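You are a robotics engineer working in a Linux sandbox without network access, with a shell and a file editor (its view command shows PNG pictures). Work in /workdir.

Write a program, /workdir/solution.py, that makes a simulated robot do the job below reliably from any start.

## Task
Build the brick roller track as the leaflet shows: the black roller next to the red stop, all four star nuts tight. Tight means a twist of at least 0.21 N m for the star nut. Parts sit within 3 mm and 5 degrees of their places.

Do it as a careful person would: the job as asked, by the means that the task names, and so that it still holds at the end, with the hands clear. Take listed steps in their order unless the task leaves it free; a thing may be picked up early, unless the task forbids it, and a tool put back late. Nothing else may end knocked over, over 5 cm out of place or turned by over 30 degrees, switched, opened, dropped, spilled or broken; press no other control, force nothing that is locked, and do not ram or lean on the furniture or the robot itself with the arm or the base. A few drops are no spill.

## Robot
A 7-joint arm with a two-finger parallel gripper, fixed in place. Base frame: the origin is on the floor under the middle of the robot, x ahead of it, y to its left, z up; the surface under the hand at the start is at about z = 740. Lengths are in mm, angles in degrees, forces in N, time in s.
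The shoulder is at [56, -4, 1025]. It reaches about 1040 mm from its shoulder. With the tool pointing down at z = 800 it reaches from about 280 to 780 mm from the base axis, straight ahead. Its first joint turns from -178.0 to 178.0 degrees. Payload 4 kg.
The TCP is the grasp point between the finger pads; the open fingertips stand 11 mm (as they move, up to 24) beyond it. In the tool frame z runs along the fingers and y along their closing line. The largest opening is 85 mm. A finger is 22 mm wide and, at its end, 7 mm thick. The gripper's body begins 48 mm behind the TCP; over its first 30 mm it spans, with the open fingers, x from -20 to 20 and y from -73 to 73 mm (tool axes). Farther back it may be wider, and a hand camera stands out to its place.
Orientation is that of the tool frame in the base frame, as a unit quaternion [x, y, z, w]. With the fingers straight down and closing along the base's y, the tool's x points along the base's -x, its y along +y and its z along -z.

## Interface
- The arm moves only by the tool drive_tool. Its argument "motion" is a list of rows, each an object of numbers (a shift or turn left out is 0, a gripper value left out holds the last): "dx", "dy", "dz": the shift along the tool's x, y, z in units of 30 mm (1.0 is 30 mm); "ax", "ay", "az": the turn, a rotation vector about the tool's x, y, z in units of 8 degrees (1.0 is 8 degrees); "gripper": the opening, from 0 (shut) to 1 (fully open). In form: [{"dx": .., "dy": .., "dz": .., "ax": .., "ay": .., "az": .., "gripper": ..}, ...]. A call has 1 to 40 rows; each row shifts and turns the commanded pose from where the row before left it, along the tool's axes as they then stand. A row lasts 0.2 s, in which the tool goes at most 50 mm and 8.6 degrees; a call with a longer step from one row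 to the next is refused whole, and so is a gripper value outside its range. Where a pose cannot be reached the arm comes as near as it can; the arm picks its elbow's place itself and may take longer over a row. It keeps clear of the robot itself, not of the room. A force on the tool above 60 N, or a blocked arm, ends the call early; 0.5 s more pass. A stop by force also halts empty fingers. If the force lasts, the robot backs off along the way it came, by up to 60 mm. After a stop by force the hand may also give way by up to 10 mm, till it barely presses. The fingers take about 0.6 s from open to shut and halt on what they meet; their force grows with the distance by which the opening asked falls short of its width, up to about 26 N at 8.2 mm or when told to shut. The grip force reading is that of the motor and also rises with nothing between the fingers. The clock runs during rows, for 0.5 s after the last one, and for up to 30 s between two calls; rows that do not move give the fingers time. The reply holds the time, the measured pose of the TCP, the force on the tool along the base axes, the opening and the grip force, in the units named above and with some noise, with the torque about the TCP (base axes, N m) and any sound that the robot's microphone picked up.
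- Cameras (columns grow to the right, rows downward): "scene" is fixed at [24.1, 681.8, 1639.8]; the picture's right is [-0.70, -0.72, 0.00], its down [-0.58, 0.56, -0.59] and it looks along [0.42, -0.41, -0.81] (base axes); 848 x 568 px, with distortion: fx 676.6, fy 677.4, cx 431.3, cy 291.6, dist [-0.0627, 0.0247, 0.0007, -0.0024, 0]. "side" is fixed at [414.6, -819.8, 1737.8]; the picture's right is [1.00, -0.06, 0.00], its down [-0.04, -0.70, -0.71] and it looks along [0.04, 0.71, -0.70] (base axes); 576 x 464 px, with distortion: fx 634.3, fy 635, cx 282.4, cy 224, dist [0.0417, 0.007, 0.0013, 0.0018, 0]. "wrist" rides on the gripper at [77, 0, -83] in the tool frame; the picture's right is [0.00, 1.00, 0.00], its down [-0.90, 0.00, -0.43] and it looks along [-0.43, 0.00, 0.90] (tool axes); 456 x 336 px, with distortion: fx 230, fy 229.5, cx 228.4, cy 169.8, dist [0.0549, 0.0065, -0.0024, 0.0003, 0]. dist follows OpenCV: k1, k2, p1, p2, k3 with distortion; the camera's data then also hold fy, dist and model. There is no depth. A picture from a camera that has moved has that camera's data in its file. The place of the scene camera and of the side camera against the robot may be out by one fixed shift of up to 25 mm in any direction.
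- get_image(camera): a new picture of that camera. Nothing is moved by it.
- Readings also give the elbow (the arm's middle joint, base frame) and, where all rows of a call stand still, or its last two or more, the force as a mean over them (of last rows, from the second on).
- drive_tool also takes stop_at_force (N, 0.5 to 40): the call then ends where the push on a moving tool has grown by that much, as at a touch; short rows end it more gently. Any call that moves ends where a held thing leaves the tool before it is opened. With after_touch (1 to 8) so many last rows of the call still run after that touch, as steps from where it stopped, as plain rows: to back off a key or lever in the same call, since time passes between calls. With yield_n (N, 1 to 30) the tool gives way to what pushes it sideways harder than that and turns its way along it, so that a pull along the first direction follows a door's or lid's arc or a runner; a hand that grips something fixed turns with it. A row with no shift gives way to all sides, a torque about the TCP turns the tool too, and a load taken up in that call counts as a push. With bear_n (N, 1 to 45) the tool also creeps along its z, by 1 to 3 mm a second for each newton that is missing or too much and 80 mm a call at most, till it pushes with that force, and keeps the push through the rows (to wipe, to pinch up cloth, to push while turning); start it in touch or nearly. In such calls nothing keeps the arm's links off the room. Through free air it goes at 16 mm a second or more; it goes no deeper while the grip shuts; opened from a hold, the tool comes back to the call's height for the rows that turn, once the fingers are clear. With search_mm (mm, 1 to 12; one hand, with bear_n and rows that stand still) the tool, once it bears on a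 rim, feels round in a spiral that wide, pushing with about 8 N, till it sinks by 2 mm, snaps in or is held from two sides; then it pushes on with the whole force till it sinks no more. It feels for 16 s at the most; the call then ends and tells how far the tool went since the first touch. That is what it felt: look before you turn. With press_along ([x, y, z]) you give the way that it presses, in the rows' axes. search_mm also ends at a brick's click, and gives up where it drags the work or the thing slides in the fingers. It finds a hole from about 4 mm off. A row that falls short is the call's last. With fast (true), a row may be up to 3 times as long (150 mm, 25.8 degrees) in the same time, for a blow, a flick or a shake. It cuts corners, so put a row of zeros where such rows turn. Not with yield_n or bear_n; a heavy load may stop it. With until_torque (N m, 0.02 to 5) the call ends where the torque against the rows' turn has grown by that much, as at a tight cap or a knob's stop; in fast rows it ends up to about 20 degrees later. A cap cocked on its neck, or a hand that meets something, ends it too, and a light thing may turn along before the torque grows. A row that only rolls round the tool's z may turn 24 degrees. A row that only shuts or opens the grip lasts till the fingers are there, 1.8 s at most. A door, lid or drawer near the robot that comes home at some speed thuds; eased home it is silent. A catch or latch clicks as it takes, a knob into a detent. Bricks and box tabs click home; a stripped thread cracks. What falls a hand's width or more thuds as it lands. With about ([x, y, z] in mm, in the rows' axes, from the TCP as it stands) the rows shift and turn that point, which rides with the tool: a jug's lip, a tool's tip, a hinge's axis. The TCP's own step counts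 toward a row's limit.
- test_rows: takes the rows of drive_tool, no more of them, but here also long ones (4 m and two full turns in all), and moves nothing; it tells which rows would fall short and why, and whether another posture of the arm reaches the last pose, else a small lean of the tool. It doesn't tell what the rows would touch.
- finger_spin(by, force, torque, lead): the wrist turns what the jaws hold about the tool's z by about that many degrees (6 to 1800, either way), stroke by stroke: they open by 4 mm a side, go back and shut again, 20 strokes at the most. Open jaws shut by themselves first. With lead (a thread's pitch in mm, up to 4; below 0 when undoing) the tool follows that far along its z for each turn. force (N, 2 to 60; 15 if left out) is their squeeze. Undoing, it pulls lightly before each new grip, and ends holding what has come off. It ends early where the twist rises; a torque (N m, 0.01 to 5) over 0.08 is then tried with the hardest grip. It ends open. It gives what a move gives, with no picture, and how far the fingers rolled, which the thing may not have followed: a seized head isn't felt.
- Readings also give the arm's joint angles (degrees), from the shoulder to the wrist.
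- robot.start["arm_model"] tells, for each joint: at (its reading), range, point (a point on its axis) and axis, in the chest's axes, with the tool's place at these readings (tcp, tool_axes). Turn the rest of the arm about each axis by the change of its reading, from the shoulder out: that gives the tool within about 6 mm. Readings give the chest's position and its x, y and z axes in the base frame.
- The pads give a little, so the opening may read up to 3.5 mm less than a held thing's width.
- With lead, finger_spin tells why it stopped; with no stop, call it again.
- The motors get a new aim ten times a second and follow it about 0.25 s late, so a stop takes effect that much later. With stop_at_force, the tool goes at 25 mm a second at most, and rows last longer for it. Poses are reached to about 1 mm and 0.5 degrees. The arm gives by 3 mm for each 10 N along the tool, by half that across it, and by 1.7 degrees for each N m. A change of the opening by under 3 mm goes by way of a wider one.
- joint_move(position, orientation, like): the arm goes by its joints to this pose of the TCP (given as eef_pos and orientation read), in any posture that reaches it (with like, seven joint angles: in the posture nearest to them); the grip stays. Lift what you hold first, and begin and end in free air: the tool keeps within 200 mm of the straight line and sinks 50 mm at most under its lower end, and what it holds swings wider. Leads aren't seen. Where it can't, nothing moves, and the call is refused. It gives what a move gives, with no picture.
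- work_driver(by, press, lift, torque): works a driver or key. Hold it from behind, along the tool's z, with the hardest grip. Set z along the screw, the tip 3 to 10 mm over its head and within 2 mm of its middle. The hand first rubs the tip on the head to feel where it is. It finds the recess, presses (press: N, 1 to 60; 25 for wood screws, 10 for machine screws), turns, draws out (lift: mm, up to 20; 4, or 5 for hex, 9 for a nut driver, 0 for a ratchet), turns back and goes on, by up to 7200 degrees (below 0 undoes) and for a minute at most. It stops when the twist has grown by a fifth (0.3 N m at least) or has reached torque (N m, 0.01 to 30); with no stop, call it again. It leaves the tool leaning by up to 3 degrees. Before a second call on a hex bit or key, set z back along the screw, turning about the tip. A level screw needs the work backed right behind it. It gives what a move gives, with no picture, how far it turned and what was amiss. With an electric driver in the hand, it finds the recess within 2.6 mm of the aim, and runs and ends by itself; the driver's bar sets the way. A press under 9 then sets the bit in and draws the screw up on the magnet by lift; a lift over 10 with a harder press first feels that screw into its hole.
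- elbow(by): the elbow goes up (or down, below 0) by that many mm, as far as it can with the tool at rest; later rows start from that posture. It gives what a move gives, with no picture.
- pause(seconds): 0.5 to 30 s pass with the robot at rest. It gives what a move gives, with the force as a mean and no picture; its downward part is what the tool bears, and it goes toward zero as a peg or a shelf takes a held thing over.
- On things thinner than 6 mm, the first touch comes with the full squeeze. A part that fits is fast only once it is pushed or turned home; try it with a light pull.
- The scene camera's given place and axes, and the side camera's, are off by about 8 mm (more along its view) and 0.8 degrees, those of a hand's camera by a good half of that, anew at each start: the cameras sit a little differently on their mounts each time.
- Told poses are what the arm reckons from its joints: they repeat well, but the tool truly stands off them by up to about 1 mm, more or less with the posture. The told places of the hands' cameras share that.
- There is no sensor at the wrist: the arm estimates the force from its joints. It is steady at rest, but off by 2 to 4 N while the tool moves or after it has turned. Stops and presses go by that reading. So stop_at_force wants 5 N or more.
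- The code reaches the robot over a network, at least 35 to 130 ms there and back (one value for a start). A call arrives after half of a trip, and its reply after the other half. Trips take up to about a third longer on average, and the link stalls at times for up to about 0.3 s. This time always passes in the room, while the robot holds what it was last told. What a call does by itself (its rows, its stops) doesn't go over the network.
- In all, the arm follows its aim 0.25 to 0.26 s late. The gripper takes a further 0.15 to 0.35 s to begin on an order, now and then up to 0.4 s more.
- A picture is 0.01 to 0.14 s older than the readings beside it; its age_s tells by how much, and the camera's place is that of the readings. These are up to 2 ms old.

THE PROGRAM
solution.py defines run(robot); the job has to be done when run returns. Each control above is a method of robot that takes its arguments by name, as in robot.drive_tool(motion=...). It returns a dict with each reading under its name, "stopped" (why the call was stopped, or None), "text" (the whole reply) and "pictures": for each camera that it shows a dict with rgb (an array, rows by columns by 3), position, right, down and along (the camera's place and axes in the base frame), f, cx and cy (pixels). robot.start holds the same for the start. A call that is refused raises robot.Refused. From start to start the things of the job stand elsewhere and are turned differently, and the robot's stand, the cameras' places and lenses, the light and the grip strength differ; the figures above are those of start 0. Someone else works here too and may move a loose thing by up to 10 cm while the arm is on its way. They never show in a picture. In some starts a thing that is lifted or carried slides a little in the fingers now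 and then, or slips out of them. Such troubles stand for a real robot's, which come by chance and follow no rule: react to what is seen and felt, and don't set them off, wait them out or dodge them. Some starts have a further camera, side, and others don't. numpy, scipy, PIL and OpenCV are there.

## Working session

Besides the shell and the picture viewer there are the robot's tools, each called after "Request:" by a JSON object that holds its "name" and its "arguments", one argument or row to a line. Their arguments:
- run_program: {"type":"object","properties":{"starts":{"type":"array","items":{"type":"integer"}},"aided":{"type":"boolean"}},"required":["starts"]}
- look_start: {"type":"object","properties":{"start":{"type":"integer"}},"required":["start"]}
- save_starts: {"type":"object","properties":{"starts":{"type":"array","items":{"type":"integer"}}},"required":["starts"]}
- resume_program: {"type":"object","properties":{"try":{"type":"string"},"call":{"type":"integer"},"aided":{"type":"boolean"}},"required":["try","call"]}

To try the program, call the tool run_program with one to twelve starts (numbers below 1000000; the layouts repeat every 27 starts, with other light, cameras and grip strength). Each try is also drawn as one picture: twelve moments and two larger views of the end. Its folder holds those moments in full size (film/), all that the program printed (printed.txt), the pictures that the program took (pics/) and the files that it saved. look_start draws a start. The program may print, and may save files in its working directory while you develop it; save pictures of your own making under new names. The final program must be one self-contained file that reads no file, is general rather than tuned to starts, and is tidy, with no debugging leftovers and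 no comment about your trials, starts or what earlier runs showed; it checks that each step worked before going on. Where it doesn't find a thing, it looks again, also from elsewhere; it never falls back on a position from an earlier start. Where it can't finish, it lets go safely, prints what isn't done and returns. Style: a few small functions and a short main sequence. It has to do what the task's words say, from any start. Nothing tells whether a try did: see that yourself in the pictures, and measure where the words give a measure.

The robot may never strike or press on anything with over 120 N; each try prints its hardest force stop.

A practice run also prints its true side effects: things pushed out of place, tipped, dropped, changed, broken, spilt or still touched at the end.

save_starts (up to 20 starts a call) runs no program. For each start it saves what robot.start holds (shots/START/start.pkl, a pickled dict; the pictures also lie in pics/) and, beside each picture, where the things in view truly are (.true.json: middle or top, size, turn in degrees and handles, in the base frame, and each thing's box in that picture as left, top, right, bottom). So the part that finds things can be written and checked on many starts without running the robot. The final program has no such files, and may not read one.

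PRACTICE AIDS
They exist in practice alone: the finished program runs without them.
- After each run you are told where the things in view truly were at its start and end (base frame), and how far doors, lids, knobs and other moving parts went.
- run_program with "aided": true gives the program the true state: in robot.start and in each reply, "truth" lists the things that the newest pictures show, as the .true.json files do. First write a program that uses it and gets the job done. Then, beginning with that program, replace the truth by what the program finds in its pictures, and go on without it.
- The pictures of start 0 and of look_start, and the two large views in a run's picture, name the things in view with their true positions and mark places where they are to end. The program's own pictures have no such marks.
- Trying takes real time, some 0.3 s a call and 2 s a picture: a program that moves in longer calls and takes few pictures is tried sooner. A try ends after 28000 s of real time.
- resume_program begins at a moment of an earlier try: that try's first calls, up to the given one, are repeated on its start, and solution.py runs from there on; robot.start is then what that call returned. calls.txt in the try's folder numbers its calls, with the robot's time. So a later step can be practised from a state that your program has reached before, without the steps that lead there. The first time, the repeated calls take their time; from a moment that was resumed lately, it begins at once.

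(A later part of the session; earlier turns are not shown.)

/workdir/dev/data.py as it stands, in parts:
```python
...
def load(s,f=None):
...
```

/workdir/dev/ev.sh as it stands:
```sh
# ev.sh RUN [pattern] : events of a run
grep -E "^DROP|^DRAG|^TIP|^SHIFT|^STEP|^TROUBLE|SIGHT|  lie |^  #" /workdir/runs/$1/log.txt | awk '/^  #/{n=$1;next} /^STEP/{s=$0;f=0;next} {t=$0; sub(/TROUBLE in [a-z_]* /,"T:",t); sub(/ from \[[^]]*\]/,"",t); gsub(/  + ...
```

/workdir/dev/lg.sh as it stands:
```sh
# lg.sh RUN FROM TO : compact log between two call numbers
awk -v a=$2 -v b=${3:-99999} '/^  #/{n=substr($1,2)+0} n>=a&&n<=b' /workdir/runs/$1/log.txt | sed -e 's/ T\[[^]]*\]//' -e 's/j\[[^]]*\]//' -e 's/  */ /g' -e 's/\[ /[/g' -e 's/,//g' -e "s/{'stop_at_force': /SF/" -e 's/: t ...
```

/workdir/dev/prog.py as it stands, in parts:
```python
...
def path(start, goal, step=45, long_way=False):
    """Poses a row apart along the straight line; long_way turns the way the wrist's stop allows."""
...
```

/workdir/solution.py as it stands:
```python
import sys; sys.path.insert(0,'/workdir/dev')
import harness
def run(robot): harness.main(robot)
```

```bash
cd /workdir/dev; cat practice.py drops.py; for r in 043_start60 043_start62; do sh ev.sh $r | tail -32; done; sh lg.sh 043_start64 574 600 | cut -c1-140
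```

```text
import sys; sys.path.insert(0,'/workdir/dev')
import harness, zlib
def run(robot):
    harness.quiet(); harness.prog.TRIES=4
    harness.practise(zlib.crc32(robot.start['pictures']['wrist']['rgb'].tobytes())+1,dict(plate=.0,stop=.0,roller=.5,bar=.5,spacer=.3,rail=.4,nut=.4),along=1,start=.35)
    harness.main(robot)
import sys; sys.path.insert(0,'/workdir/dev')
import harness, zlib
from harness import *
import prog
PLANS={0:[NUT]*5,1:[KEEPER,RAIL]*3,2:[SPACER,NUT]*3}
def cycle(arm,b,kind,rng,drop):
    if arm.load: free_hand(arm,b)
    seat=SEATS[kind][0]
    prog.fetch(arm,b,kind,False,seat)
    t=arm.load
    if not drop:
        return free_hand(arm,b)
    places=free_places(b,t,[UP])
    for k in rng.permutation(min(60,len(places))):
        if not on_the_table(b,apply(places[k],t.kind.points),90): continue
        roll=rng.choice([-1,1])*rng.uniform(35,62) if kind in(KEEPER,RAIL) else rng.uniform(-25,25)
        h=rng.uniform(25,50) if kind in(KEEPER,RAIL) else rng.uniform(60,150)
        goal=raised(places[k],h)@frame(turn=(roll,0 if kind in(KEEPER,RAIL) else rng.uniform(-30,30),0))@inv(arm.hold)
        if hand_fits(goal,85,b.obstacles(t),40,3):
            try: prog.travel(arm,b,goal)
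            except Trouble:
                if arm.width<5: raise
                continue
            break
    log('DROP',kind.name,arm.pose[:3,3].round())
    arm.grip(60); arm.load=None; b.loose.remove(t); arm.rise(60)
def f(robot):
    arm=Arm(robot); S['arm']=arm; b=first_look(arm); S['bench']=b
    seed=zlib.crc32(robot.start['pictures']['wrist']['rgb'].tobytes()); rng=np.random.default_rng(seed)
    kinds=PLANS[MODE(b)]
    todo=[(k,True) for k in kinds]+[(k,False) for k in dict.fromkeys(kinds)]
    prog.steps=lambda:[(k.name+' %d'%i,) for i,(k,_) in enumerate(todo)]
    for k,d in todo:
        try: prog.persist(arm,b,cycle,k,rng,d)
        except Trouble: print('FAILED',S['step'])
def MODE(b):
    import os
    n=int(open('/workdir/dev/count').read()); open('/workdir/dev/count','w').write(str(n+1)); return n%3
def run(robot):
    harness.quiet(); prog.TRIES=3
    harness.main(robot,f)
STEP 343 spacer 3
 #347 T:the spacer is not where it was seen
 #386  SIGHT 40s spacer q0.95 [495. 787. 750.] [0. 0. 1.]
 #395  lie 2.0s spacer 5 q0.96 at [495.7 785.5 750.5] up [0. 0. 1.] yaw 38 err [-0.3 0.5 0.5]
STEP 791 star nut 4
 #803 T:stopped in row 13: the held thing left the tool; the commanded pose is now the measured one
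 #842  SIGHT 180s star nut q0.77 [657. -3. 750.] [0. -0. -1.]
 #857  lie 11.0s star nut 7 q0.89 at [656.4 -3.3 750.1] up [0. -0. -1.] yaw -8 err []
 #857 SHIFT_TO star nut [656. -3. 750.] up [0. -0. -1.] -> (array([470., -320., 756.]), array([0. , -0.98, 0.17]))
 #890  lie 7.8s star nut 5 q0.79 at [471. -316.7 755.2] up [0. 1. 0.] yaw 152 err []
STEP 276 keeper bar 2
 #276 SHIFT_TO keeper bar [503. 687. 745.] up [0. 0. 1.] -> (array([477., 432., 745.]), array([0., 0., 1.]))
STEP 334 spacer 2
 #336 T:the spacer is not where it was seen
 #375  SIGHT 46s spacer q0.87 [608. 463. 750.] [0. 0. 1.]
 #390  lie 2.7s spacer 7 q0.92 at [607.4 462.3 750.5] up [0. 0. 1.] yaw 82 err [-0.6 0.3 0.5]
STEP 808 star nut 4
 #820 T:stopped in row 12: the held thing left the tool; the commanded pose is now the measured one
 #858  SIGHT 181s star nut q0.83 [610. -18. 752.] [0. 0.66 0.75]
 #867  lie 7.8s star nut 5 q0.69 at [609.2 -18.5 752.2] up [0.66 0.24 0.72] yaw 117 err []
 #575 23 t854 [583.2 794.1 853.2] F[0.1 -1.1 -0.4] w43.9 
 fit nut hand q0.93 d [0.4 -0. -0. 0. 0. -0.4] at [589.5 801.9 749.5] 20.2 err []
 #577 4 t855 [583.1 794.2 796.9] F[1.5 0.0 -0.1] w43.9 
 fit nut hand q0.93 d [-0.4 -0.3 0. 0. 0. 0. ] at [589.1 801.6 749.5] 20.2 err []
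 #579 4 t857 [582.2 794.0 767.5] F[-3.0 -0.3 0.9] w43.9 SF12} 
 fit nut hand q0.93 d [0.4 -0. 0. 0. 0. 0.4] at [589.4 801.6 749.5] 20.6 err []
 #581 1 t859 [582.1 794.3 767.9] F[-0.5 0.2 0.1] w30.8 
 #582 5 t861 [581.6 793.8 807.0] F[-2.4 -1.1 -0.6] w30.8 
 fit nut hand q0.73 d [-0. 0.2 -0.2 0. -0. -0. ] at [588.3 801.4 788.7] 20.0 err []
 fit nut hand q0.73 d [0.4 0.2 -0.7 0. -0.2 -0. ] at [588.2 801.3 789.3] 20.0 err []
 #585 17 t865 [603.4 427.7 882.2] F[-1.1 -0.5 0.3] w30.8 
 lineup
 fit nut hand q0.73 d [0. 0.4 -0. -0. -0. -0. ] at [611. 421. 863.7] -69.3 err []
 fit nut hand q0.73 d [-0.1 0.4 0.2 0. -0.6 -0. ] at [611. 421. 863.6] -69.3 err []
 #587 3 t866 [601.9 427.1 875.7] F[-3.4 -0.1 -1.1] w30.8 
 #588 5 t868 [601.7 427.4 867.0] F[1.3 0.0 3.3] w30.8 SF12} 
 fit nut hand q0.80 d [0. 0.4 0.1 -0. 0. -0. ] at [609.5 420.4 848.6] -69.5 err []
 fit nut hand q0.80 d [-0.1 0.4 0.4 0. -0. -0. ] at [609.6 420.3 848.3] -69.5 err []
 off [[-0.2 -0.1 0.1] [-0.2 -0.1 0.1]] defl [-0.3 0. 1.1]
 #590 3 t869 [601.6 427.5 867.0] F[-1.0 -0.5 6.4] w30.8 SF15} 
 off [[-0.3 0.1 0.2] [-0.3 0.1 0.2]] defl [-0.4 0.1 4.2]
 #591 1 t870 [601.6 427.5 867.0] F[0.9 0.6 1.6] w30.8 
 #592 1 t872 [601.6 427.5 866.9] F[0.4 -0.1 1.2] w38.9 
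 #593 4 t873 [600.8 427.4 927.0] F[0.6 0.4 -0.4] w38.9 
STEP 593 tightening star nut 2
 #595 12 t876 [608.5 421.3 900.8] F[0.3 -0.9 0.5] w43.6 
 #598 14 t880 [609.6 418.9 900.4] F[0.2 -2.0 -0.4] w43.6 
 nut q0.46 2 [609.5 420.5 849.4] 49
 #600 5 t882 [608.8 417.7 867.5] F[0.0 1.2 0.7] w43.6 SF12} 
```

```bash
cd /workdir/dev; grep -l -i "finger_spin\|until_torque" *.py; awk '/^STEP.*tightening star nut 1/{f=1} /^STEP.*measuring the bed after star nut 1/{f=0} f' ../runs/043_start55/log.txt | cut -c1-130 | sed -e 's/j\[.*//' | tail -32; ls ../runs | tr '\n' ' ' | cut -c1-1500
```

```text
  #467 13 t663 [633.7, 32.8, 864.2] F[-1.7, -1.0, 0.5] T[0.0, -0.23, -0.14] w44.1 
  #468 14 t667 [634.7, 36.6, 862.5] F[-3.6, 3.0, -0.7] T[-0.16, -0.36, -0.1] w30.0 
  #469 13 t670 [634.8, 32.6, 863.2] F[-0.8, -1.0, 0.1] T[0.19, -0.25, -0.07] w44.1 
  #470 14 t674 [634.3, 37.0, 861.9] F[-2.0, 2.9, 0.1] T[-0.02, -0.11, 0.06] w30.0 
  #471 13 t678 [634.5, 31.4, 861.1] F[-1.0, 0.1, 0.4] T[-0.05, -0.07, -0.08] w44.1 
  #472 14 t681 [634.8, 36.5, 863.3] F[0.2, 1.8, -1.1] T[0.1, -0.34, 0.05] w30.0 
  #473 13 t685 [634.4, 33.0, 862.6] F[-0.8, -0.3, 0.3] T[-0.2, -0.15, -0.09] w44.1 
  #474 14 t689 [634.3, 37.1, 862.4] F[-2.8, 3.5, -1.3] T[-0.33, -0.19, -0.05] w30.0 
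  #475 13 t692 [634.9, 31.9, 862.3] F[-1.0, 0.1, -0.3] T[-0.03, -0.11, -0.15] w44.1 
  #476 14 t696 [634.2, 37.2, 861.6] F[-1.4, 1.8, 0.4] T[-0.06, 0.07, -0.13] w30.0 
  #477 13 t700 [635.0, 31.8, 862.2] F[-2.1, 0.5, -0.7] T[0.04, -0.39, 0.0] w44.1 
  #478 14 t704 [634.1, 37.0, 860.6] F[1.3, 3.0, -0.4] T[-0.21, -0.16, -0.1] w30.0 
  #479 13 t707 [633.3, 32.3, 860.8] F[0.1, -0.7, -0.2] T[0.22, 0.04, -0.03] w44.1 
    nut q0.76 1 [636.6  34.  841.5] 31
  #481 14 t711 [635.0, 36.2, 861.1] F[-3.1, 0.9, -0.5] T[-0.18, -0.07, -0.09] w30.0 
  #482 13 t715 [635.0, 32.2, 861.7] F[-0.4, 0.0, 0.4] T[-0.04, -0.16, -0.15] w44.1 
    nut q0.79 1 [636.7  34.1 841.5] 2
  #484 14 t719 [634.5, 36.7, 860.2] F[-3.5, 1.9, 0.1] T[0.0, -0.24, -0.08] w30.0 
  #485 13 t722 [635.0, 32.2, 860.3] F[-1.0, 0.4, -0.4] T[-0.2, 0.03, -0.11] w44.1 
    nut q0.76 1 [636.9  34.4 841.5] 29
  #487 14 t726 [634.3, 36.7, 860.8] F[-0.1, 1.3, -0.2] T[-0.11, -0.18, -0.04] w30.0 
  #488 13 t730 [633.5, 32.2, 861.0] F[-1.1, 0.2, -0.1] T[0.02, -0.22, -0.15] w44.1 
    nut q0.84 1 [636.7  34.2 841.5] 2
  #490 14 t734 [636.0, 35.4, 859.0] F[0.7, 0.3, 0.1] T[0.11, -0.44, 0.11] w30.8 
  #491 13 t738 [635.3, 31.9, 860.1] F[-1.3, -0.2, -0.7] T[0.0, -0.18, 0.0] w44.5 
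    nut q0.80 1 [636.9  34.2 841.5] 20
  #493 14 t742 [634.4, 36.6, 860.8] F[-1.6, 1.7, 0.4] T[-0.08, -0.47, 0.19] w30.8 
  #494 13 t745 [634.2, 32.6, 860.9] F[-1.2, 0.2, 0.4] T[-0.19, -0.09, -0.12] w44.1 
    nut q0.83 1 [636.8  34.1 841.5] 20
  #497 15 t749 [635.2, 34.8, 900.9] F[-1.9, 0.1, -0.8] T[-0.11, -0.38, -0.01] w44.1 
  #500 14 t753 [634.4, 33.0, 900.3] F[-1.0, 0.8, 0.0] T[-0.25, -0.14, 0.01] w44.1 
    nut q0.76 2 [636.4  34.2 840.8] 20
002_start1 004_start0 005_start0 006_start0 007_start13 008_start0 008_start1 008_start2 008_start3 009_start1 009_start14 009_start17 010_start0 010_start10 010_start11 010_start12 010_start2 010_start3 010_start4 010_start5 010_start6 010_start7 010_start8 010_start9 011_start13 011_start15 011_start16 011_start18 011_start19 011_start20 011_start21 011_start22 011_start23 011_start24 011_start25 011_start26 012_start0 013_start0 014_start0 015_start0 016_start0 017_start0 018_start0 019_start0 020_start0 021_start0 022_start0 023_start0 024_start0 025_start0 026_start0 027_start1 027_start10 027_start11 027_start12 027_start13 027_start15 027_start19 027_start2 027_start26 027_start3 027_start4 027_start8 028_start0 029_start1 029_start10 029_start11 029_start12 029_start13 029_start14 029_start15 029_start19 029_start2 029_start3 029_start4 029_start8 030_start0 030_start10 030_start11 030_start12 030_start15 030_start16 030_start3 030_start5 030_start6 030_start7 030_start8 030_start9 031_start5 032_start5 033_start17 033_start18 033_start20 033_start21 033_start22 033_start23 033_start24 033_start25 034_start14 034_start17 034_start32 035_start1 035_start13 035_start17 035_start19 035_start2 035_start26 035_start32 035_start4 036_start20 036_start21 036_start22 036_start23 036_start24 036_start25 037_start44 037_start45 038_start3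 039_start40 039_start41 039_start42 039_start45 039_start46 039_start47 039_start48 039_start49 039_start50 039_start51 039_start52 039_start
```

```bash
cd /workdir/dev; cat > t37.py <<'E'
"""twist at the end of the strokes on a tight nut against the free strokes"""
import re,sys,glob,numpy as np
for d in sorted(glob.glob('/workdir/runs/04[3-9]_*')+glob.glob('/workdir/runs/039_*')):
    try: L=open(d+'/log.txt').read().split('STEP')
    except OSError: continue
    out=[]
    for s in L:
        if 'tightening' not in s.split('\n')[0]: continue
        T=[(float(m[1]),float(m[2])) for m in re.finditer(r'#\d+ 14 t.*? T\[[^,]*,[^,]*, ([^\]]*)\] w(3[01]\.\d|29\.\d)',s)]
        T=np.array(T)
        if len(T)<8: continue
        out.append((T[-1,0]-T[:-3,0].mean(),T[:-3,0].std(),len(T)))
    o=np.array(out)
    if len(o): print(d[-11:],'twist',o[:,0].round(2),'mean %.2f'%o[:,0].mean(),'sd free %.2f'%o[:,1].mean(),'strokes',o[:,2].astype(int))
E
python3 t37.py; head -c 1500 ../runs/026_start0/printed.txt; echo; head -c 1200 ../runs/025_start0/printed.txt
```

```text
039_start41 twist [0.62 0.68 0.16 0.15] mean 0.40 sd free 0.08 strokes [26 25 26 25]
039_start42 twist [0.14 0.07 0.3  0.37] mean 0.22 sd free 0.07 strokes [26 26 26 26]
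039_start45 twist [0.55 0.14 0.24 0.19] mean 0.28 sd free 0.09 strokes [25 25 26 25]
039_start46 twist [0.28 0.79 0.42 0.32] mean 0.45 sd free 0.10 strokes [26 25 25 25]
039_start47 twist [0.34 0.17 0.18 0.08] mean 0.19 sd free 0.07 strokes [26 26 25 26]
039_start48 twist [ 0.08  0.11  0.09 -0.04] mean 0.06 sd free 0.07 strokes [26 22 26 26]
039_start49 twist [ 0.43  0.34 -0.02 -0.04] mean 0.18 sd free 0.07 strokes [26 26 25 25]
039_start50 twist [0.16 0.34 0.38 0.12] mean 0.25 sd free 0.09 strokes [26 25 26 26]
039_start51 twist [0.36 0.01 0.43 0.39] mean 0.30 sd free 0.09 strokes [25 26 25 25]
039_start52 twist [0.23 0.18 0.4  0.47] mean 0.32 sd free 0.09 strokes [26 26 26 26]
039_start53 twist [0.28 0.24 0.46 0.19] mean 0.29 sd free 0.09 strokes [26 26 26 26]
043_start54 twist [0.1  0.18 0.19 0.21] mean 0.17 sd free 0.07 strokes [26 26 26 26]
043_start55 twist [ 0.25 -0.05  0.16  0.31] mean 0.17 sd free 0.08 strokes [26 20 26 26]
043_start56 twist [0.34 0.02 0.2  0.48] mean 0.26 sd free 0.10 strokes [26 22 25 25]
043_start57 twist [0.44 0.24 0.19 0.12] mean 0.25 sd free 0.10 strokes [25 25 25 25]
043_start58 twist [0.36 0.01 0.15 0.17] mean 0.17 sd free 0.06 strokes [26 23 25 26]
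043_start59 twist [ 0.17  0.19  0.36 -0.03] mean 0.17 sd free 0.09 strokes [26 26 26 26]
043_start60 twist [-0.27  0.56  0.22  0.2 ] mean 0.18 sd free 0.06 strokes [26 25 25 26]
043_start61 twist [0.11 0.19 0.47 0.44] mean 0.30 sd free 0.09 strokes [26 25 25 26]
043_start62 twist [0.61 0.78 0.15 0.59] mean 0.53 sd free 0.06 strokes [26 25 25 26]
043_start63 twist [ 0.34 -0.01  0.33  0.28] mean 0.24 sd free 0.08 strokes [25 26 25 25]
043_start64 twist [0.29 0.13 0.57 0.37] mean 0.34 sd free 0.06 strokes [25 25 25 25]
043_start65 twist [0.16 0.22 0.34 0.44] mean 0.29 sd free 0.08 strokes [26 25 25 26]
0.25 fingers rolled: 1.0; strokes: 2; stopped: the twist at the wrist rose to the torque asked for [ 3.33 21.39]
0.35 fingers rolled: 1.0; strokes: 2; stopped: the twist at the wrist rose to the torque asked for [ 3.29 19.49]
0.45 fingers rolled: 2.0; strokes: 2; stopped: the twist at the wrist rose to the torque asked for [ 3.22 22.55]
0.25 fingers rolled: 1.0; strokes: 2; stopped: the twist at the wrist rose to the torque asked for [ 0.81 19.26]
0.35 fingers rolled: 1.0; strokes: 2; stopped: the twist at the wrist rose to the torque asked for [ 1.03 16.47]
0.45 fingers rolled: 20.0; strokes: 1 [ 0.68 17.64]
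cpu 2

0 7.0 [ 8.  62.4]; 4 5.8 [4.9 1.6]; 8 4.5 [4.5 6.3]; 12 3.2 [ 2.4 26.4]; 16 2.0 [ 3.8 46.8]; None or prog.run)(spy)
         ~~~~~~~~~~~~~~~^^^^^
  File "solution.py", line 31, in f
    h=stroke(arm,poses,h)
  File "/workdir/dev/prog.py", line 1020, in stroke
    arm.follow([raised(pose, h) for pose, h in zip(poses, heights)])
    ~~~~~~~~~~^^^^^^^^^^^^^^^^^^^^^^^^^^^^^^^^^^^^^^^^^^^^^^^^^^^^^^
  File "/workdir/dev/prog.py", line 569, in follow
    raise Trouble(self.reading["stopped"])
prog.Trouble: stopped in row 13: the held thing left the tool; the commanded pose is now the measured one

cpu 1
```

```bash
cd /workdir/runs; ls 043_start55 | head -20; sed -n '490,494p' 043_start55/calls.txt | cut -c1-300; python3 - <<'E'
import pickle
s=pickle.load(open('/workdir/shots/0/start.pkl','rb'))
print(s.keys()); print(s['text'][:1500] if 'text' in s else '')
E
ls /workdir/shots | tr '\n' ' '; cat 026_start0/solution.py 2>/dev/null | head -60
```

```text
calls.txt
film
film.png
log.txt
pics
printed.txt
rec.pkl
solution.py
490 734.0 s drive_tool
491 737.8 s drive_tool
492 737.9 s get_image
493 741.7 s drive_tool
494 745.3 s drive_tool
dict_keys(['stopped', 'text', 'time', 'eef_pos', 'orientation', 'wrist_force', 'ft_torque', 'width', 'grasp_force', 'joint angles', 'elbow', 'chest position', 'chest axes', 'pictures', 'arm_model'])
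time: 0.0
eef_pos: [460.1, 2.2, 1034.0]
orientation: [0.0, 1.0, 0.0, 0.0]
wrist_force: [0.0, 0.0, 0.0]
ft_torque: [0.0, 0.0, 0.0]
width: 85.2
grasp_force: 0.1
joint angles: [-47.8, 47.8, -98.1, 91.6, 47.5, 94.9, 131.1]
elbow: [257.0, -235.8, 1311.9]
chest position: [0.1, 0.0, 1024.7]
chest axes: [[1.0, 0.0004, 0.0], [-0.0004, 1.0, 0.0], [0.0, 0.0, 1.0]]
0 1 10 11 12 13 14 15 16 17 18 19 2 20 21 22 23 24 25 26 27 28 29 3 30 31 32 33 34 35 36 37 38 39 4 40 5 6 7 8 9 import sys; sys.path.insert(0,'/workdir/dev')
import harness
from harness import *
def setup(robot):
    arm=Arm.__new__(Arm); arm.robot=robot; arm.reading=robot.pause(seconds=0.5); arm.aim=arm.pose; arm.load=None
    b=restore(arm,'018_start0',331)
    r=[t for t in b.loose if t.kind is RAIL][0]; b.loose.remove(r); r.pose=b.bed.pose@frame((0,62,81)); b.seated.append(r)
    for t in b.loose: t.pose[2,3]=749.5
    return arm,b
def f(robot):
    arm,b=setup(robot)
    g0=prog.grasps
    for stud,tilt in zip(STUDS[::2],(30,10)):
        mount(arm,b,NUT,frame((*stud,104.5)))
        prog.grasps=lambda t,u,ts: g0(t,u,[tilt])
        tighten(arm,b,stud)
        prog.grasps=g0
        S0=b.bed.pose@frame((*stud,97.5))
        arm.go(hand_at(S0[:3,3]+(0,0,47),-190)); arm.correct(hand_at(S0[:3,3]+(0,0,17),-190))
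        for tq in (0.25,0.35,0.45):
            arm.reading=r=robot.finger_spin(by=20,force=60,torque=tq); arm.aim=arm.pose
            print(tq,r['text'][r['text'].index('1.0]]')+5:].strip().replace('\n','; '),see_nut(arm,S0,0))
        arm.rise(50)
def run(robot): harness.main(robot,f)
```

```bash
cd /workdir; cat > solution.py <<'E'
import sys; sys.path.insert(0,'/workdir/dev')
import harness
def run(robot):
    robot.drive_tool(motion=[{'gripper':0}])
    r=robot.pause(seconds=1)
    print(r['grasp_force'],r['width'])
E
cd runs; for s in 54 55 56 57 58 59 60 61 62 63 64 65; do echo $s $(grep -c . 043_start$s/calls.txt) $(grep "^STEP.*measuring the bed after star nut 4" 043_start$s/log.txt); done
```

```text
54 926 STEP 907 measuring the bed after star nut 4
55 822 STEP 803 measuring the bed after star nut 4
56 840 STEP 821 measuring the bed after star nut 4
57 908 STEP 889 measuring the bed after star nut 4
58 914 STEP 895 measuring the bed after star nut 4
59 926 STEP 907 measuring the bed after star nut 4
60 1001 STEP 982 measuring the bed after star nut 4
61 846 STEP 827 measuring the bed after star nut 4
62 978 STEP 959 measuring the bed after star nut 4
63 893 STEP 874 measuring the bed after star nut 4
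64 886 STEP 867 measuring the bed after star nut 4
65 849 STEP 829 measuring the bed after star nut 4
```

Request:
{"name": "run_program", "arguments": {
  "starts": [54,55,56,57,58,59,60,61,62,63,48,0]
}}

```text
start 54: the program ran to its end; ended at 3 s after 2 calls; force stops 0; side effects: none; picture: runs/044_start54/film.png
truly, at the start (base frame, mm): track bed middle [578.0, 250.0, 791.0], turned -90.0 degrees; slotted side plate middle [518.0, 489.0, 760.0], turned -1.0 degrees; keeper bar middle [545.0, 537.0, 745.0], turned -2.0 degrees; guide rail middle [519.0, 590.0, 747.0], turned 0.0 degrees; slotted side plate middle [494.0, 35.0, 760.0], turned -2.0 degrees; keeper bar middle [491.0, -34.0, 745.0], turned -3.0 degrees; guide rail middle [541.0, -90.0, 747.0], turned -3.0 degrees; steel roller middle [405.0, 251.0, 759.0], turned -90.0 degrees; steel roller middle [405.0, 199.0, 759.0], turned -90.0 degrees; steel roller middle [405.0, 147.0, 759.0], turned -90.0 degrees; steel roller middle [405.0, 354.0, 759.0], turned -90.0 degrees; brake roller middle [405.0, 303.0, 759.0], turned -90.0 degrees; end stop middle [438.0, 91.0, 775.0], turned -101.0 degrees; spacer middle [719.0, 633.0, 750.0], turned -98.0 degrees; spacer middle [334.0, 89.0, 750.0], turned 170.0 degrees; spacer middle [435.0, 660.0, 750.0], turned 53.0 degrees
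truly, at the end (base frame, mm): track bed middle [578.0, 250.0, 791.0], turned -90.0 degrees; slotted side plate middle [518.0, 489.0, 760.0], turned -1.0 degrees; keeper bar middle [545.0, 537.0, 745.0], turned -2.0 degrees; guide rail middle [519.0, 590.0, 747.0], turned 0.0 degrees; slotted side plate middle [494.0, 35.0, 760.0], turned -2.0 degrees; keeper bar middle [491.0, -34.0, 745.0], turned -3.0 degrees; guide rail middle [541.0, -90.0, 747.0], turned -3.0 degrees; steel roller middle [405.0, 251.0, 759.0], turned -90.0 degrees; steel roller middle [405.0, 199.0, 759.0], turned -90.0 degrees; steel roller middle [405.0, 147.0, 759.0], turned -90.0 degrees; steel roller middle [405.0, 354.0, 759.0], turned -90.0 degrees; brake roller middle [405.0, 303.0, 759.0], turned -90.0 degrees; end stop middle [438.0, 91.0, 775.0], turned -101.0 degrees; spacer middle [719.0, 633.0, 750.0], turned -98.0 degrees; spacer middle [334.0, 89.0, 750.0], turned 170.0 degrees; spacer middle [435.0, 660.0, 750.0], turned 53.0 degrees
14.1 0.0

start 55: the program ran to its end; ended at 3 s after 2 calls; force stops 0; side effects: none; picture: runs/044_start55/film.png
truly, at the start (base frame, mm): track bed middle [715.0, 169.0, 791.0], turned -91.0 degrees; slotted side plate middle [646.0, 372.0, 760.0], turned -1.0 degrees; keeper bar middle [635.0, 437.0, 745.0], turned -2.0 degrees; guide rail middle [664.0, 500.0, 747.0], turned 8.0 degrees; slotted side plate middle [636.0, -61.0, 760.0], turned 2.0 degrees; keeper bar middle [616.0, -115.0, 745.0], turned -6.0 degrees; guide rail middle [647.0, -186.0, 747.0], turned -1.0 degrees; steel roller middle [555.0, 151.0, 759.0], turned -90.0 degrees; steel roller middle [555.0, 99.0, 759.0], turned -90.0 degrees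; steel roller middle [555.0, 47.0, 759.0], turned -90.0 degrees; steel roller middle [555.0, 254.0, 759.0], turned -90.0 degrees; brake roller middle [555.0, 203.0, 759.0], turned -90.0 degrees; end stop middle [545.0, -12.0, 775.0], turned -79.0 degrees; spacer middle [581.0, 312.0, 750.0], turned -80.0 degrees; spacer middle [675.0, -244.0, 750.0], turned 28.0 degrees; spacer middle [819.0, 428.0, 750.0], turned 14.0 degrees
truly, at the end (base frame, mm): track bed middle [715.0, 169.0, 791.0], turned -91.0 degrees; slotted side plate middle [646.0, 372.0, 760.0], turned -1.0 degrees; keeper bar middle [635.0, 437.0, 745.0], turned -2.0 degrees; guide rail middle [664.0, 500.0, 747.0], turned 8.0 degrees; slotted side plate middle [636.0, -61.0, 760.0], turned 2.0 degrees; keeper bar middle [616.0, -115.0, 745.0], turned -6.0 degrees; guide rail middle [647.0, -186.0, 747.0], turned -1.0 degrees; steel roller middle [555.0, 151.0, 759.0], turned -90.0 degrees; steel roller middle [555.0, 99.0, 759.0], turned -90.0 degrees; steel roller middle [555.0, 47.0, 759.0], turned -90.0 degrees; steel roller middle [555.0, 254.0, 759.0], turned -90.0 degrees; brake roller middle [555.0, 203.0, 759.0], turned -90.0 degrees; end stop middle [545.0, -12.0, 775.0], turned -79.0 degrees; spacer middle [581.0, 312.0, 750.0], turned -80.0 degrees; spacer middle [675.0, -244.0, 750.0], turned 28.0 degrees; spacer middle [819.0, 428.0, 750.0], turned 14.0 degrees
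24.8 0.0

start 56: the program ran to its end; ended at 3 s after 2 calls; force stops 0; side effects: none; picture: runs/044_start56/film.png
truly, at the start (base frame, mm): track bed middle [628.0, 200.0, 791.0], turned -90.0 degrees; slotted side plate middle [554.0, 419.0, 760.0], turned 0.0 degrees; keeper bar middle [553.0, 465.0, 745.0], turned 0.0 degrees; guide rail middle [523.0, 529.0, 747.0], turned 179.0 degrees; slotted side plate middle [552.0, -31.0, 760.0], turned 4.0 degrees; keeper bar middle [571.0, -80.0, 745.0], turned 2.0 degrees; guide rail middle [535.0, -135.0, 747.0], turned 3.0 degrees; steel roller middle [455.0, 201.0, 759.0], turned -90.0 degrees; steel roller middle [455.0, 149.0, 759.0], turned -90.0 degrees; steel roller middle [455.0, 97.0, 759.0], turned -90.0 degrees; steel roller middle [455.0, 304.0, 759.0], turned -90.0 degrees; brake roller middle [455.0, 253.0, 759.0], turned -90.0 degrees; end stop middle [421.0, 28.0, 775.0], turned -75.0 degrees; spacer middle [447.0, 360.0, 750.0], turned 104.0 degrees; spacer middle [513.0, -185.0, 750.0], turned -85.0 degrees; spacer middle [719.0, 593.0, 750.0], turned -7.0 degrees
truly, at the end (base frame, mm): track bed middle [628.0, 200.0, 791.0], turned -90.0 degrees; slotted side plate middle [554.0, 419.0, 760.0], turned 0.0 degrees; keeper bar middle [553.0, 465.0, 745.0], turned 0.0 degrees; guide rail middle [523.0, 529.0, 747.0], turned 179.0 degrees; slotted side plate middle [552.0, -31.0, 760.0], turned 4.0 degrees; keeper bar middle [571.0, -80.0, 745.0], turned 2.0 degrees; guide rail middle [535.0, -135.0, 747.0], turned 3.0 degrees; steel roller middle [455.0, 201.0, 759.0], turned -90.0 degrees; steel roller middle [455.0, 149.0, 759.0], turned -90.0 degrees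; steel roller middle [455.0, 97.0, 759.0], turned -90.0 degrees; steel roller middle [455.0, 304.0, 759.0], turned -90.0 degrees; brake roller middle [455.0, 253.0, 759.0], turned -90.0 degrees; end stop middle [421.0, 28.0, 775.0], turned -75.0 degrees; spacer middle [447.0, 360.0, 750.0], turned 104.0 degrees; spacer middle [513.0, -185.0, 750.0], turned -85.0 degrees; spacer middle [719.0, 593.0, 750.0], turned -7.0 degrees
30.3 0.0

start 57: the program ran to its end; ended at 3 s after 2 calls; force stops 0; side effects: none; picture: runs/044_start57/film.png
truly, at the start (base frame, mm): track bed middle [620.0, 272.0, 791.0], turned -91.0 degrees; slotted side plate middle [548.0, 525.0, 760.0], turned 0.0 degrees; keeper bar middle [601.0, 566.0, 745.0], turned 0.0 degrees; guide rail middle [446.0, 742.0, 747.0], turned -99.0 degrees; slotted side plate middle [668.0, -130.0, 760.0], turned 178.0 degrees; keeper bar middle [570.0, 17.0, 745.0], turned -3.0 degrees; guide rail middle [551.0, -33.0, 747.0], turned 0.0 degrees; steel roller middle [455.0, 301.0, 759.0], turned -90.0 degrees; steel roller middle [455.0, 249.0, 759.0], turned -90.0 degrees; steel roller middle [455.0, 197.0, 759.0], turned -90.0 degrees; steel roller middle [455.0, 404.0, 759.0], turned -90.0 degrees; brake roller middle [455.0, 353.0, 759.0], turned -90.0 degrees; end stop middle [418.0, 133.0, 775.0], turned -96.0 degrees; spacer middle [595.0, 722.0, 750.0], turned -144.0 degrees; spacer middle [406.0, 80.0, 750.0], turned 81.0 degrees; spacer middle [499.0, 473.0, 750.0], turned 160.0 degrees
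truly, at the end (base frame, mm): track bed middle [620.0, 272.0, 791.0], turned -91.0 degrees; slotted side plate middle [548.0, 525.0, 760.0], turned 0.0 degrees; keeper bar middle [601.0, 566.0, 745.0], turned 0.0 degrees; guide rail middle [446.0, 742.0, 747.0], turned -99.0 degrees; slotted side plate middle [668.0, -130.0, 760.0], turned 178.0 degrees; keeper bar middle [570.0, 17.0, 745.0], turned -3.0 degrees; guide rail middle [551.0, -33.0, 747.0], turned 0.0 degrees; steel roller middle [455.0, 301.0, 759.0], turned -90.0 degrees; steel roller middle [455.0, 249.0, 759.0], turned -90.0 degrees; steel roller middle [455.0, 197.0, 759.0], turned -90.0 degrees; steel roller middle [455.0, 404.0, 759.0], turned -90.0 degrees; brake roller middle [455.0, 353.0, 759.0], turned -90.0 degrees; end stop middle [418.0, 133.0, 775.0], turned -96.0 degrees; spacer middle [595.0, 722.0, 750.0], turned -144.0 degrees; spacer middle [406.0, 80.0, 750.0], turned 81.0 degrees; spacer middle [499.0, 473.0, 750.0], turned 160.0 degrees
33.5 0.0

start 58: the program ran to its end; ended at 3 s after 2 calls; force stops 0; side effects: none; picture: runs/044_start58/film.png
truly, at the start (base frame, mm): track bed middle [622.0, 142.0, 791.0], turned -89.0 degrees; slotted side plate middle [548.0, 369.0, 760.0], turned 7.0 degrees; keeper bar middle [559.0, 424.0, 745.0], turned 0.0 degrees; guide rail middle [634.0, 473.0, 747.0], turned 179.0 degrees; slotted side plate middle [554.0, -76.0, 760.0], turned 2.0 degrees; keeper bar middle [544.0, -120.0, 745.0], turned -1.0 degrees; guide rail middle [362.0, -260.0, 747.0], turned -89.0 degrees; steel roller middle [455.0, 151.0, 759.0], turned -90.0 degrees; steel roller middle [455.0, 99.0, 759.0], turned -90.0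 degrees; steel roller middle [455.0, 47.0, 759.0], turned -90.0 degrees; steel roller middle [455.0, 253.0, 759.0], turned -90.0 degrees; brake roller middle [455.0, 203.0, 759.0], turned -90.0 degrees; end stop middle [448.0, -12.0, 775.0], turned -98.0 degrees; spacer middle [555.0, 624.0, 750.0], turned 156.0 degrees; spacer middle [667.0, -263.0, 750.0], turned 8.0 degrees; spacer middle [416.0, 461.0, 750.0], turned -172.0 degrees
truly, at the end (base frame, mm): track bed middle [622.0, 142.0, 791.0], turned -89.0 degrees; slotted side plate middle [548.0, 369.0, 760.0], turned 7.0 degrees; keeper bar middle [559.0, 424.0, 745.0], turned 0.0 degrees; guide rail middle [634.0, 473.0, 747.0], turned 179.0 degrees; slotted side plate middle [554.0, -76.0, 760.0], turned 2.0 degrees; keeper bar middle [544.0, -120.0, 745.0], turned -1.0 degrees; guide rail middle [362.0, -260.0, 747.0], turned -89.0 degrees; steel roller middle [455.0, 151.0, 759.0], turned -90.0 degrees; steel roller middle [455.0, 99.0, 759.0], turned -90.0 degrees; steel roller middle [455.0, 47.0, 759.0], turned -90.0 degrees; steel roller middle [455.0, 253.0, 759.0], turned -90.0 degrees; brake roller middle [455.0, 203.0, 759.0], turned -90.0 degrees; end stop middle [448.0, -12.0, 775.0], turned -98.0 degrees; spacer middle [555.0, 624.0, 750.0], turned 156.0 degrees; spacer middle [667.0, -263.0, 750.0], turned 8.0 degrees; spacer middle [416.0, 461.0, 750.0], turned -172.0 degrees
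24.4 0.0

start 59: the program ran to its end; ended at 3 s after 2 calls; force stops 0; side effects: none; picture: runs/044_start59/film.png
truly, at the start (base frame, mm): track bed middle [624.0, 261.0, 791.0], turned -90.0 degrees; slotted side plate middle [547.0, 458.0, 760.0], turned 0.0 degrees; keeper bar middle [532.0, 531.0, 745.0], turned -1.0 degrees; guide rail middle [549.0, 577.0, 747.0], turned -2.0 degrees; slotted side plate middle [549.0, 32.0, 760.0], turned 5.0 degrees; keeper bar middle [568.0, -23.0, 745.0], turned 3.0 degrees; guide rail middle [678.0, -86.0, 747.0], turned -1.0 degrees; steel roller middle [455.0, 251.0, 759.0], turned -90.0 degrees; steel roller middle [455.0, 199.0, 759.0], turned -90.0 degrees; steel roller middle [455.0, 147.0, 759.0], turned -90.0 degrees; steel roller middle [455.0, 354.0, 759.0], turned -90.0 degrees; brake roller middle [455.0, 303.0, 759.0], turned -90.0 degrees; end stop middle [441.0, 82.0, 775.0], turned -99.0 degrees; spacer middle [533.0, 691.0, 750.0], turned -3.0 degrees; spacer middle [561.0, -151.0, 750.0], turned 52.0 degrees; spacer middle [355.0, 439.0, 750.0], turned 73.0 degrees
truly, at the end (base frame, mm): track bed middle [624.0, 261.0, 791.0], turned -90.0 degrees; slotted side plate middle [547.0, 458.0, 760.0], turned 0.0 degrees; keeper bar middle [532.0, 531.0, 745.0], turned -1.0 degrees; guide rail middle [549.0, 577.0, 747.0], turned -2.0 degrees; slotted side plate middle [549.0, 32.0, 760.0], turned 5.0 degrees; keeper bar middle [568.0, -23.0, 745.0], turned 3.0 degrees; guide rail middle [678.0, -86.0, 747.0], turned -1.0 degrees; steel roller middle [455.0, 251.0, 759.0], turned -90.0 degrees; steel roller middle [455.0, 199.0, 759.0], turned -90.0 degrees;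 steel roller middle [455.0, 147.0, 759.0], turned -90.0 degrees; steel roller middle [455.0, 354.0, 759.0], turned -90.0 degrees; brake roller middle [455.0, 303.0, 759.0], turned -90.0 degrees; end stop middle [441.0, 82.0, 775.0], turned -99.0 degrees; spacer middle [533.0, 691.0, 750.0], turned -3.0 degrees; spacer middle [561.0, -151.0, 750.0], turned 52.0 degrees; spacer middle [355.0, 439.0, 750.0], turned 73.0 degrees
18.6 0.0

start 60: the program ran to its end; ended at 3 s after 2 calls; force stops 0; side effects: none; picture: runs/044_start60/film.png
truly, at the start (base frame, mm): track bed middle [625.0, 275.0, 791.0], turned -89.0 degrees; slotted side plate middle [545.0, 486.0, 760.0], turned 2.0 degrees; keeper bar middle [554.0, 531.0, 745.0], turned 4.0 degrees; guide rail middle [548.0, 575.0, 747.0], turned 0.0 degrees; slotted side plate middle [528.0, 11.0, 760.0], turned 4.0 degrees; keeper bar middle [600.0, -41.0, 745.0], turned 178.0 degrees; guide rail middle [616.0, -176.0, 747.0], turned -3.0 degrees; steel roller middle [455.0, 251.0, 759.0], turned -90.0 degrees; steel roller middle [455.0, 199.0, 759.0], turned -90.0 degrees; steel roller middle [455.0, 147.0, 759.0], turned -90.0 degrees; steel roller middle [455.0, 353.0, 759.0], turned -90.0 degrees; brake roller middle [455.0, 303.0, 759.0], turned -90.0 degrees; end stop middle [451.0, 56.0, 775.0], turned -96.0 degrees; spacer middle [549.0, 704.0, 750.0], turned -174.0 degrees; spacer middle [614.0, -127.0, 750.0], turned 64.0 degrees; spacer middle [429.0, -205.0, 750.0], turned -17.0 degrees
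truly, at the end (base frame, mm): track bed middle [625.0, 275.0, 791.0], turned -89.0 degrees; slotted side plate middle [545.0, 486.0, 760.0], turned 2.0 degrees; keeper bar middle [554.0, 531.0, 745.0], turned 4.0 degrees; guide rail middle [548.0, 575.0, 747.0], turned 0.0 degrees; slotted side plate middle [528.0, 11.0, 760.0], turned 4.0 degrees; keeper bar middle [600.0, -41.0, 745.0], turned 178.0 degrees; guide rail middle [616.0, -176.0, 747.0], turned -3.0 degrees; steel roller middle [455.0, 251.0, 759.0], turned -90.0 degrees; steel roller middle [455.0, 199.0, 759.0], turned -90.0 degrees; steel roller middle [455.0, 147.0, 759.0], turned -90.0 degrees; steel roller middle [455.0, 353.0, 759.0], turned -90.0 degrees; brake roller middle [455.0, 303.0, 759.0], turned -90.0 degrees; end stop middle [451.0, 56.0, 775.0], turned -96.0 degrees; spacer middle [549.0, 704.0, 750.0], turned -174.0 degrees; spacer middle [614.0, -127.0, 750.0], turned 64.0 degrees; spacer middle [429.0, -205.0, 750.0], turned -17.0 degrees
28.5 0.0

start 61: the program ran to its end; ended at 3 s after 2 calls; force stops 0; side effects: none; picture: runs/044_start61/film.png
truly, at the start (base frame, mm): track bed middle [670.0, 185.0, 791.0], turned -91.0 degrees; slotted side plate middle [611.0, 436.0, 760.0], turned -180.0 degrees; keeper bar middle [593.0, 470.0, 745.0], turned 0.0 degrees; guide rail middle [626.0, 518.0, 747.0], turned -4.0 degrees; slotted side plate middle [573.0, -34.0, 760.0], turned 3.0 degrees; keeper bar middle [598.0, -75.0, 745.0], turned 0.0 degrees; guide rail middle [612.0, -276.0, 747.0], turned -4.0 degrees; steel roller middle [505.0, 201.0, 759.0], turned -90.0 degrees; steel roller middle [505.0, 149.0, 759.0], turned -90.0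 degrees; steel roller middle [505.0, 97.0, 759.0], turned -90.0 degrees; steel roller middle [505.0, 303.0, 759.0], turned -90.0 degrees; brake roller middle [505.0, 253.0, 759.0], turned -90.0 degrees; end stop middle [472.0, 22.0, 775.0], turned -112.0 degrees; spacer middle [564.0, 368.0, 750.0], turned 170.0 degrees; spacer middle [623.0, -157.0, 750.0], turned 91.0 degrees; spacer middle [758.0, 599.0, 750.0], turned 58.0 degrees
truly, at the end (base frame, mm): track bed middle [670.0, 185.0, 791.0], turned -91.0 degrees; slotted side plate middle [611.0, 436.0, 760.0], turned -180.0 degrees; keeper bar middle [593.0, 470.0, 745.0], turned 0.0 degrees; guide rail middle [626.0, 518.0, 747.0], turned -4.0 degrees; slotted side plate middle [573.0, -34.0, 760.0], turned 3.0 degrees; keeper bar middle [598.0, -75.0, 745.0], turned 0.0 degrees; guide rail middle [612.0, -276.0, 747.0], turned -4.0 degrees; steel roller middle [505.0, 201.0, 759.0], turned -90.0 degrees; steel roller middle [505.0, 149.0, 759.0], turned -90.0 degrees; steel roller middle [505.0, 97.0, 759.0], turned -90.0 degrees; steel roller middle [505.0, 303.0, 759.0], turned -90.0 degrees; brake roller middle [505.0, 253.0, 759.0], turned -90.0 degrees; end stop middle [472.0, 22.0, 775.0], turned -112.0 degrees; spacer middle [564.0, 368.0, 750.0], turned 170.0 degrees; spacer middle [623.0, -157.0, 750.0], turned 91.0 degrees; spacer middle [758.0, 599.0, 750.0], turned 58.0 degrees
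24.8 0.0

start 62: the program ran to its end; ended at 3 s after 2 calls; force stops 0; side effects: none; picture: runs/044_start62/film.png
truly, at the start (base frame, mm): track bed middle [570.0, 179.0, 791.0], turned -91.0 degrees; slotted side plate middle [504.0, 423.0, 760.0], turned -2.0 degrees; keeper bar middle [503.0, 684.0, 745.0], turned 173.0 degrees; guide rail middle [498.0, 525.0, 747.0], turned 0.0 degrees; slotted side plate middle [481.0, -36.0, 760.0], turned 0.0 degrees; keeper bar middle [499.0, -83.0, 745.0], turned -3.0 degrees; guide rail middle [585.0, -130.0, 747.0], turned 1.0 degrees; steel roller middle [405.0, 201.0, 759.0], turned -90.0 degrees; steel roller middle [405.0, 149.0, 759.0], turned -90.0 degrees; steel roller middle [405.0, 97.0, 759.0], turned -90.0 degrees; steel roller middle [405.0, 303.0, 759.0], turned -90.0 degrees; brake roller middle [405.0, 253.0, 759.0], turned -90.0 degrees; end stop middle [407.0, 41.0, 775.0], turned -98.0 degrees; spacer middle [550.0, 483.0, 750.0], turned -58.0 degrees; spacer middle [334.0, 9.0, 750.0], turned -83.0 degrees; spacer middle [403.0, 486.0, 750.0], turned 49.0 degrees
truly, at the end (base frame, mm): track bed middle [570.0, 179.0, 791.0], turned -91.0 degrees; slotted side plate middle [504.0, 423.0, 760.0], turned -2.0 degrees; keeper bar middle [503.0, 684.0, 745.0], turned 173.0 degrees; guide rail middle [498.0, 525.0, 747.0], turned 0.0 degrees; slotted side plate middle [481.0, -36.0, 760.0], turned 0.0 degrees; keeper bar middle [499.0, -83.0, 745.0], turned -3.0 degrees; guide rail middle [585.0, -130.0, 747.0], turned 1.0 degrees; steel roller middle [405.0, 201.0, 759.0], turned -90.0 degrees; steel roller middle [405.0, 149.0, 759.0], turned -90.0 degrees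; steel roller middle [405.0, 97.0, 759.0], turned -90.0 degrees; steel roller middle [405.0, 303.0, 759.0], turned -90.0 degrees; brake roller middle [405.0, 253.0, 759.0], turned -90.0 degrees; end stop middle [407.0, 41.0, 775.0], turned -98.0 degrees; spacer middle [550.0, 483.0, 750.0], turned -58.0 degrees; spacer middle [334.0, 9.0, 750.0], turned -83.0 degrees; spacer middle [403.0, 486.0, 750.0], turned 49.0 degrees
35.4 0.0

start 63: the program ran to its end; ended at 4 s after 2 calls; force stops 0; side effects: none; picture: runs/044_start63/film.png
truly, at the start (base frame, mm): track bed middle [569.0, 172.0, 791.0], turned -90.0 degrees; slotted side plate middle [475.0, 416.0, 760.0], turned -9.0 degrees; keeper bar middle [498.0, 475.0, 745.0], turned 0.0 degrees; guide rail middle [466.0, 522.0, 747.0], turned -5.0 degrees; slotted side plate middle [476.0, -34.0, 760.0], turned 1.0 degrees; keeper bar middle [591.0, -78.0, 745.0], turned -3.0 degrees; guide rail middle [555.0, -155.0, 747.0], turned -6.0 degrees; steel roller middle [405.0, 201.0, 759.0], turned -90.0 degrees; steel roller middle [405.0, 149.0, 759.0], turned -90.0 degrees; steel roller middle [405.0, 97.0, 759.0], turned -90.0 degrees; steel roller middle [405.0, 304.0, 759.0], turned -90.0 degrees; brake roller middle [405.0, 253.0, 759.0], turned -90.0 degrees; end stop middle [421.0, 40.0, 775.0], turned -84.0 degrees; spacer middle [494.0, 614.0, 750.0], turned -100.0 degrees; spacer middle [333.0, 25.0, 750.0], turned 14.0 degrees; spacer middle [433.0, 713.0, 750.0], turned -170.0 degrees
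truly, at the end (base frame, mm): track bed middle [569.0, 172.0, 791.0], turned -90.0 degrees; slotted side plate middle [475.0, 416.0, 760.0], turned -9.0 degrees; keeper bar middle [498.0, 475.0, 745.0], turned 0.0 degrees; guide rail middle [466.0, 522.0, 747.0], turned -5.0 degrees; slotted side plate middle [476.0, -34.0, 760.0], turned 1.0 degrees; keeper bar middle [591.0, -78.0, 745.0], turned -3.0 degrees; guide rail middle [555.0, -155.0, 747.0], turned -6.0 degrees; steel roller middle [405.0, 201.0, 759.0], turned -90.0 degrees; steel roller middle [405.0, 149.0, 759.0], turned -90.0 degrees; steel roller middle [405.0, 97.0, 759.0], turned -90.0 degrees; steel roller middle [405.0, 304.0, 759.0], turned -90.0 degrees; brake roller middle [405.0, 253.0, 759.0], turned -90.0 degrees; end stop middle [421.0, 40.0, 775.0], turned -84.0 degrees; spacer middle [494.0, 614.0, 750.0], turned -100.0 degrees; spacer middle [333.0, 25.0, 750.0], turned 14.0 degrees; spacer middle [433.0, 713.0, 750.0], turned -170.0 degrees
23.4 0.0

start 48: the program ran to its end; ended at 3 s after 2 calls; force stops 0; side effects: none; picture: runs/044_start48/film.png
truly, at the start (base frame, mm): track bed middle [570.0, 201.0, 791.0], turned -89.0 degrees; slotted side plate middle [563.0, 439.0, 760.0], turned -180.0 degrees; keeper bar middle [471.0, 483.0, 745.0], turned 4.0 degrees; guide rail middle [531.0, 532.0, 747.0], turned 180.0 degrees; slotted side plate middle [591.0, -307.0, 760.0], turned -6.0 degrees; keeper bar middle [490.0, -74.0, 745.0], turned -5.0 degrees; guide rail middle [498.0, -125.0, 747.0], turned 0.0 degrees; steel roller middle [405.0, 201.0, 759.0], turned -90.0 degrees; steel roller middle [405.0, 149.0, 759.0], turned -90.0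 degrees; steel roller middle [405.0, 97.0, 759.0], turned -90.0 degrees; steel roller middle [405.0, 304.0, 759.0], turned -90.0 degrees; brake roller middle [405.0, 253.0, 759.0], turned -90.0 degrees; end stop middle [366.0, 8.0, 775.0], turned -130.0 degrees; spacer middle [363.0, 634.0, 750.0], turned -141.0 degrees; spacer middle [401.0, -180.0, 750.0], turned -9.0 degrees; spacer middle [449.0, 634.0, 750.0], turned -93.0 degrees
truly, at the end (base frame, mm): track bed middle [570.0, 201.0, 791.0], turned -89.0 degrees; slotted side plate middle [563.0, 439.0, 760.0], turned -180.0 degrees; keeper bar middle [471.0, 483.0, 745.0], turned 4.0 degrees; guide rail middle [531.0, 532.0, 747.0], turned 180.0 degrees; slotted side plate middle [591.0, -307.0, 760.0], turned -6.0 degrees; keeper bar middle [490.0, -74.0, 745.0], turned -5.0 degrees; guide rail middle [498.0, -125.0, 747.0], turned 0.0 degrees; steel roller middle [405.0, 201.0, 759.0], turned -90.0 degrees; steel roller middle [405.0, 149.0, 759.0], turned -90.0 degrees; steel roller middle [405.0, 97.0, 759.0], turned -90.0 degrees; steel roller middle [405.0, 304.0, 759.0], turned -90.0 degrees; brake roller middle [405.0, 253.0, 759.0], turned -90.0 degrees; end stop middle [366.0, 8.0, 775.0], turned -130.0 degrees; spacer middle [363.0, 634.0, 750.0], turned -141.0 degrees; spacer middle [401.0, -180.0, 750.0], turned -9.0 degrees; spacer middle [449.0, 634.0, 750.0], turned -93.0 degrees
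17.8 0.0

start 0: the program ran to its end; ended at 4 s after 2 calls; force stops 0; side effects: none; picture: runs/044_start0/film.png
truly, at the start (base frame, mm): track bed middle [578.0, 250.0, 791.0], turned -90.0 degrees; slotted side plate middle [518.0, 489.0, 760.0], turned -1.0 degrees; keeper bar middle [545.0, 537.0, 745.0], turned -2.0 degrees; guide rail middle [519.0, 590.0, 747.0], turned 0.0 degrees; slotted side plate middle [494.0, 35.0, 760.0], turned -2.0 degrees; keeper bar middle [491.0, -34.0, 745.0], turned -3.0 degrees; guide rail middle [541.0, -90.0, 747.0], turned -3.0 degrees; steel roller middle [405.0, 251.0, 759.0], turned -90.0 degrees; steel roller middle [405.0, 199.0, 759.0], turned -90.0 degrees; steel roller middle [405.0, 147.0, 759.0], turned -90.0 degrees; steel roller middle [405.0, 354.0, 759.0], turned -90.0 degrees; brake roller middle [405.0, 303.0, 759.0], turned -90.0 degrees; end stop middle [438.0, 91.0, 775.0], turned -101.0 degrees; spacer middle [719.0, 633.0, 750.0], turned -98.0 degrees; spacer middle [334.0, 89.0, 750.0], turned 170.0 degrees; spacer middle [435.0, 660.0, 750.0], turned 53.0 degrees
truly, at the end (base frame, mm): track bed middle [578.0, 250.0, 791.0], turned -90.0 degrees; slotted side plate middle [518.0, 489.0, 760.0], turned -1.0 degrees; keeper bar middle [545.0, 537.0, 745.0], turned -2.0 degrees; guide rail middle [519.0, 590.0, 747.0], turned 0.0 degrees; slotted side plate middle [494.0, 35.0, 760.0], turned -2.0 degrees; keeper bar middle [491.0, -34.0, 745.0], turned -3.0 degrees; guide rail middle [541.0, -90.0, 747.0], turned -3.0 degrees; steel roller middle [405.0, 251.0, 759.0], turned -90.0 degrees; steel roller middle [405.0, 199.0, 759.0], turned -90.0 degrees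; steel roller middle [405.0, 147.0, 759.0], turned -90.0 degrees; steel roller middle [405.0, 354.0, 759.0], turned -90.0 degrees; brake roller middle [405.0, 303.0, 759.0], turned -90.0 degrees; end stop middle [438.0, 91.0, 775.0], turned -101.0 degrees; spacer middle [719.0, 633.0, 750.0], turned -98.0 degrees; spacer middle [334.0, 89.0, 750.0], turned 170.0 degrees; spacer middle [435.0, 660.0, 750.0], turned 53.0 degrees
21.2 0.0
```

Request:
{"name": "save_starts", "arguments": {
  "starts": [54]
}}

```text
shots/54: start.pkl, pics/000_scene.true.json, pics/000_wrist.true.json, pics/000_side.true.json
```

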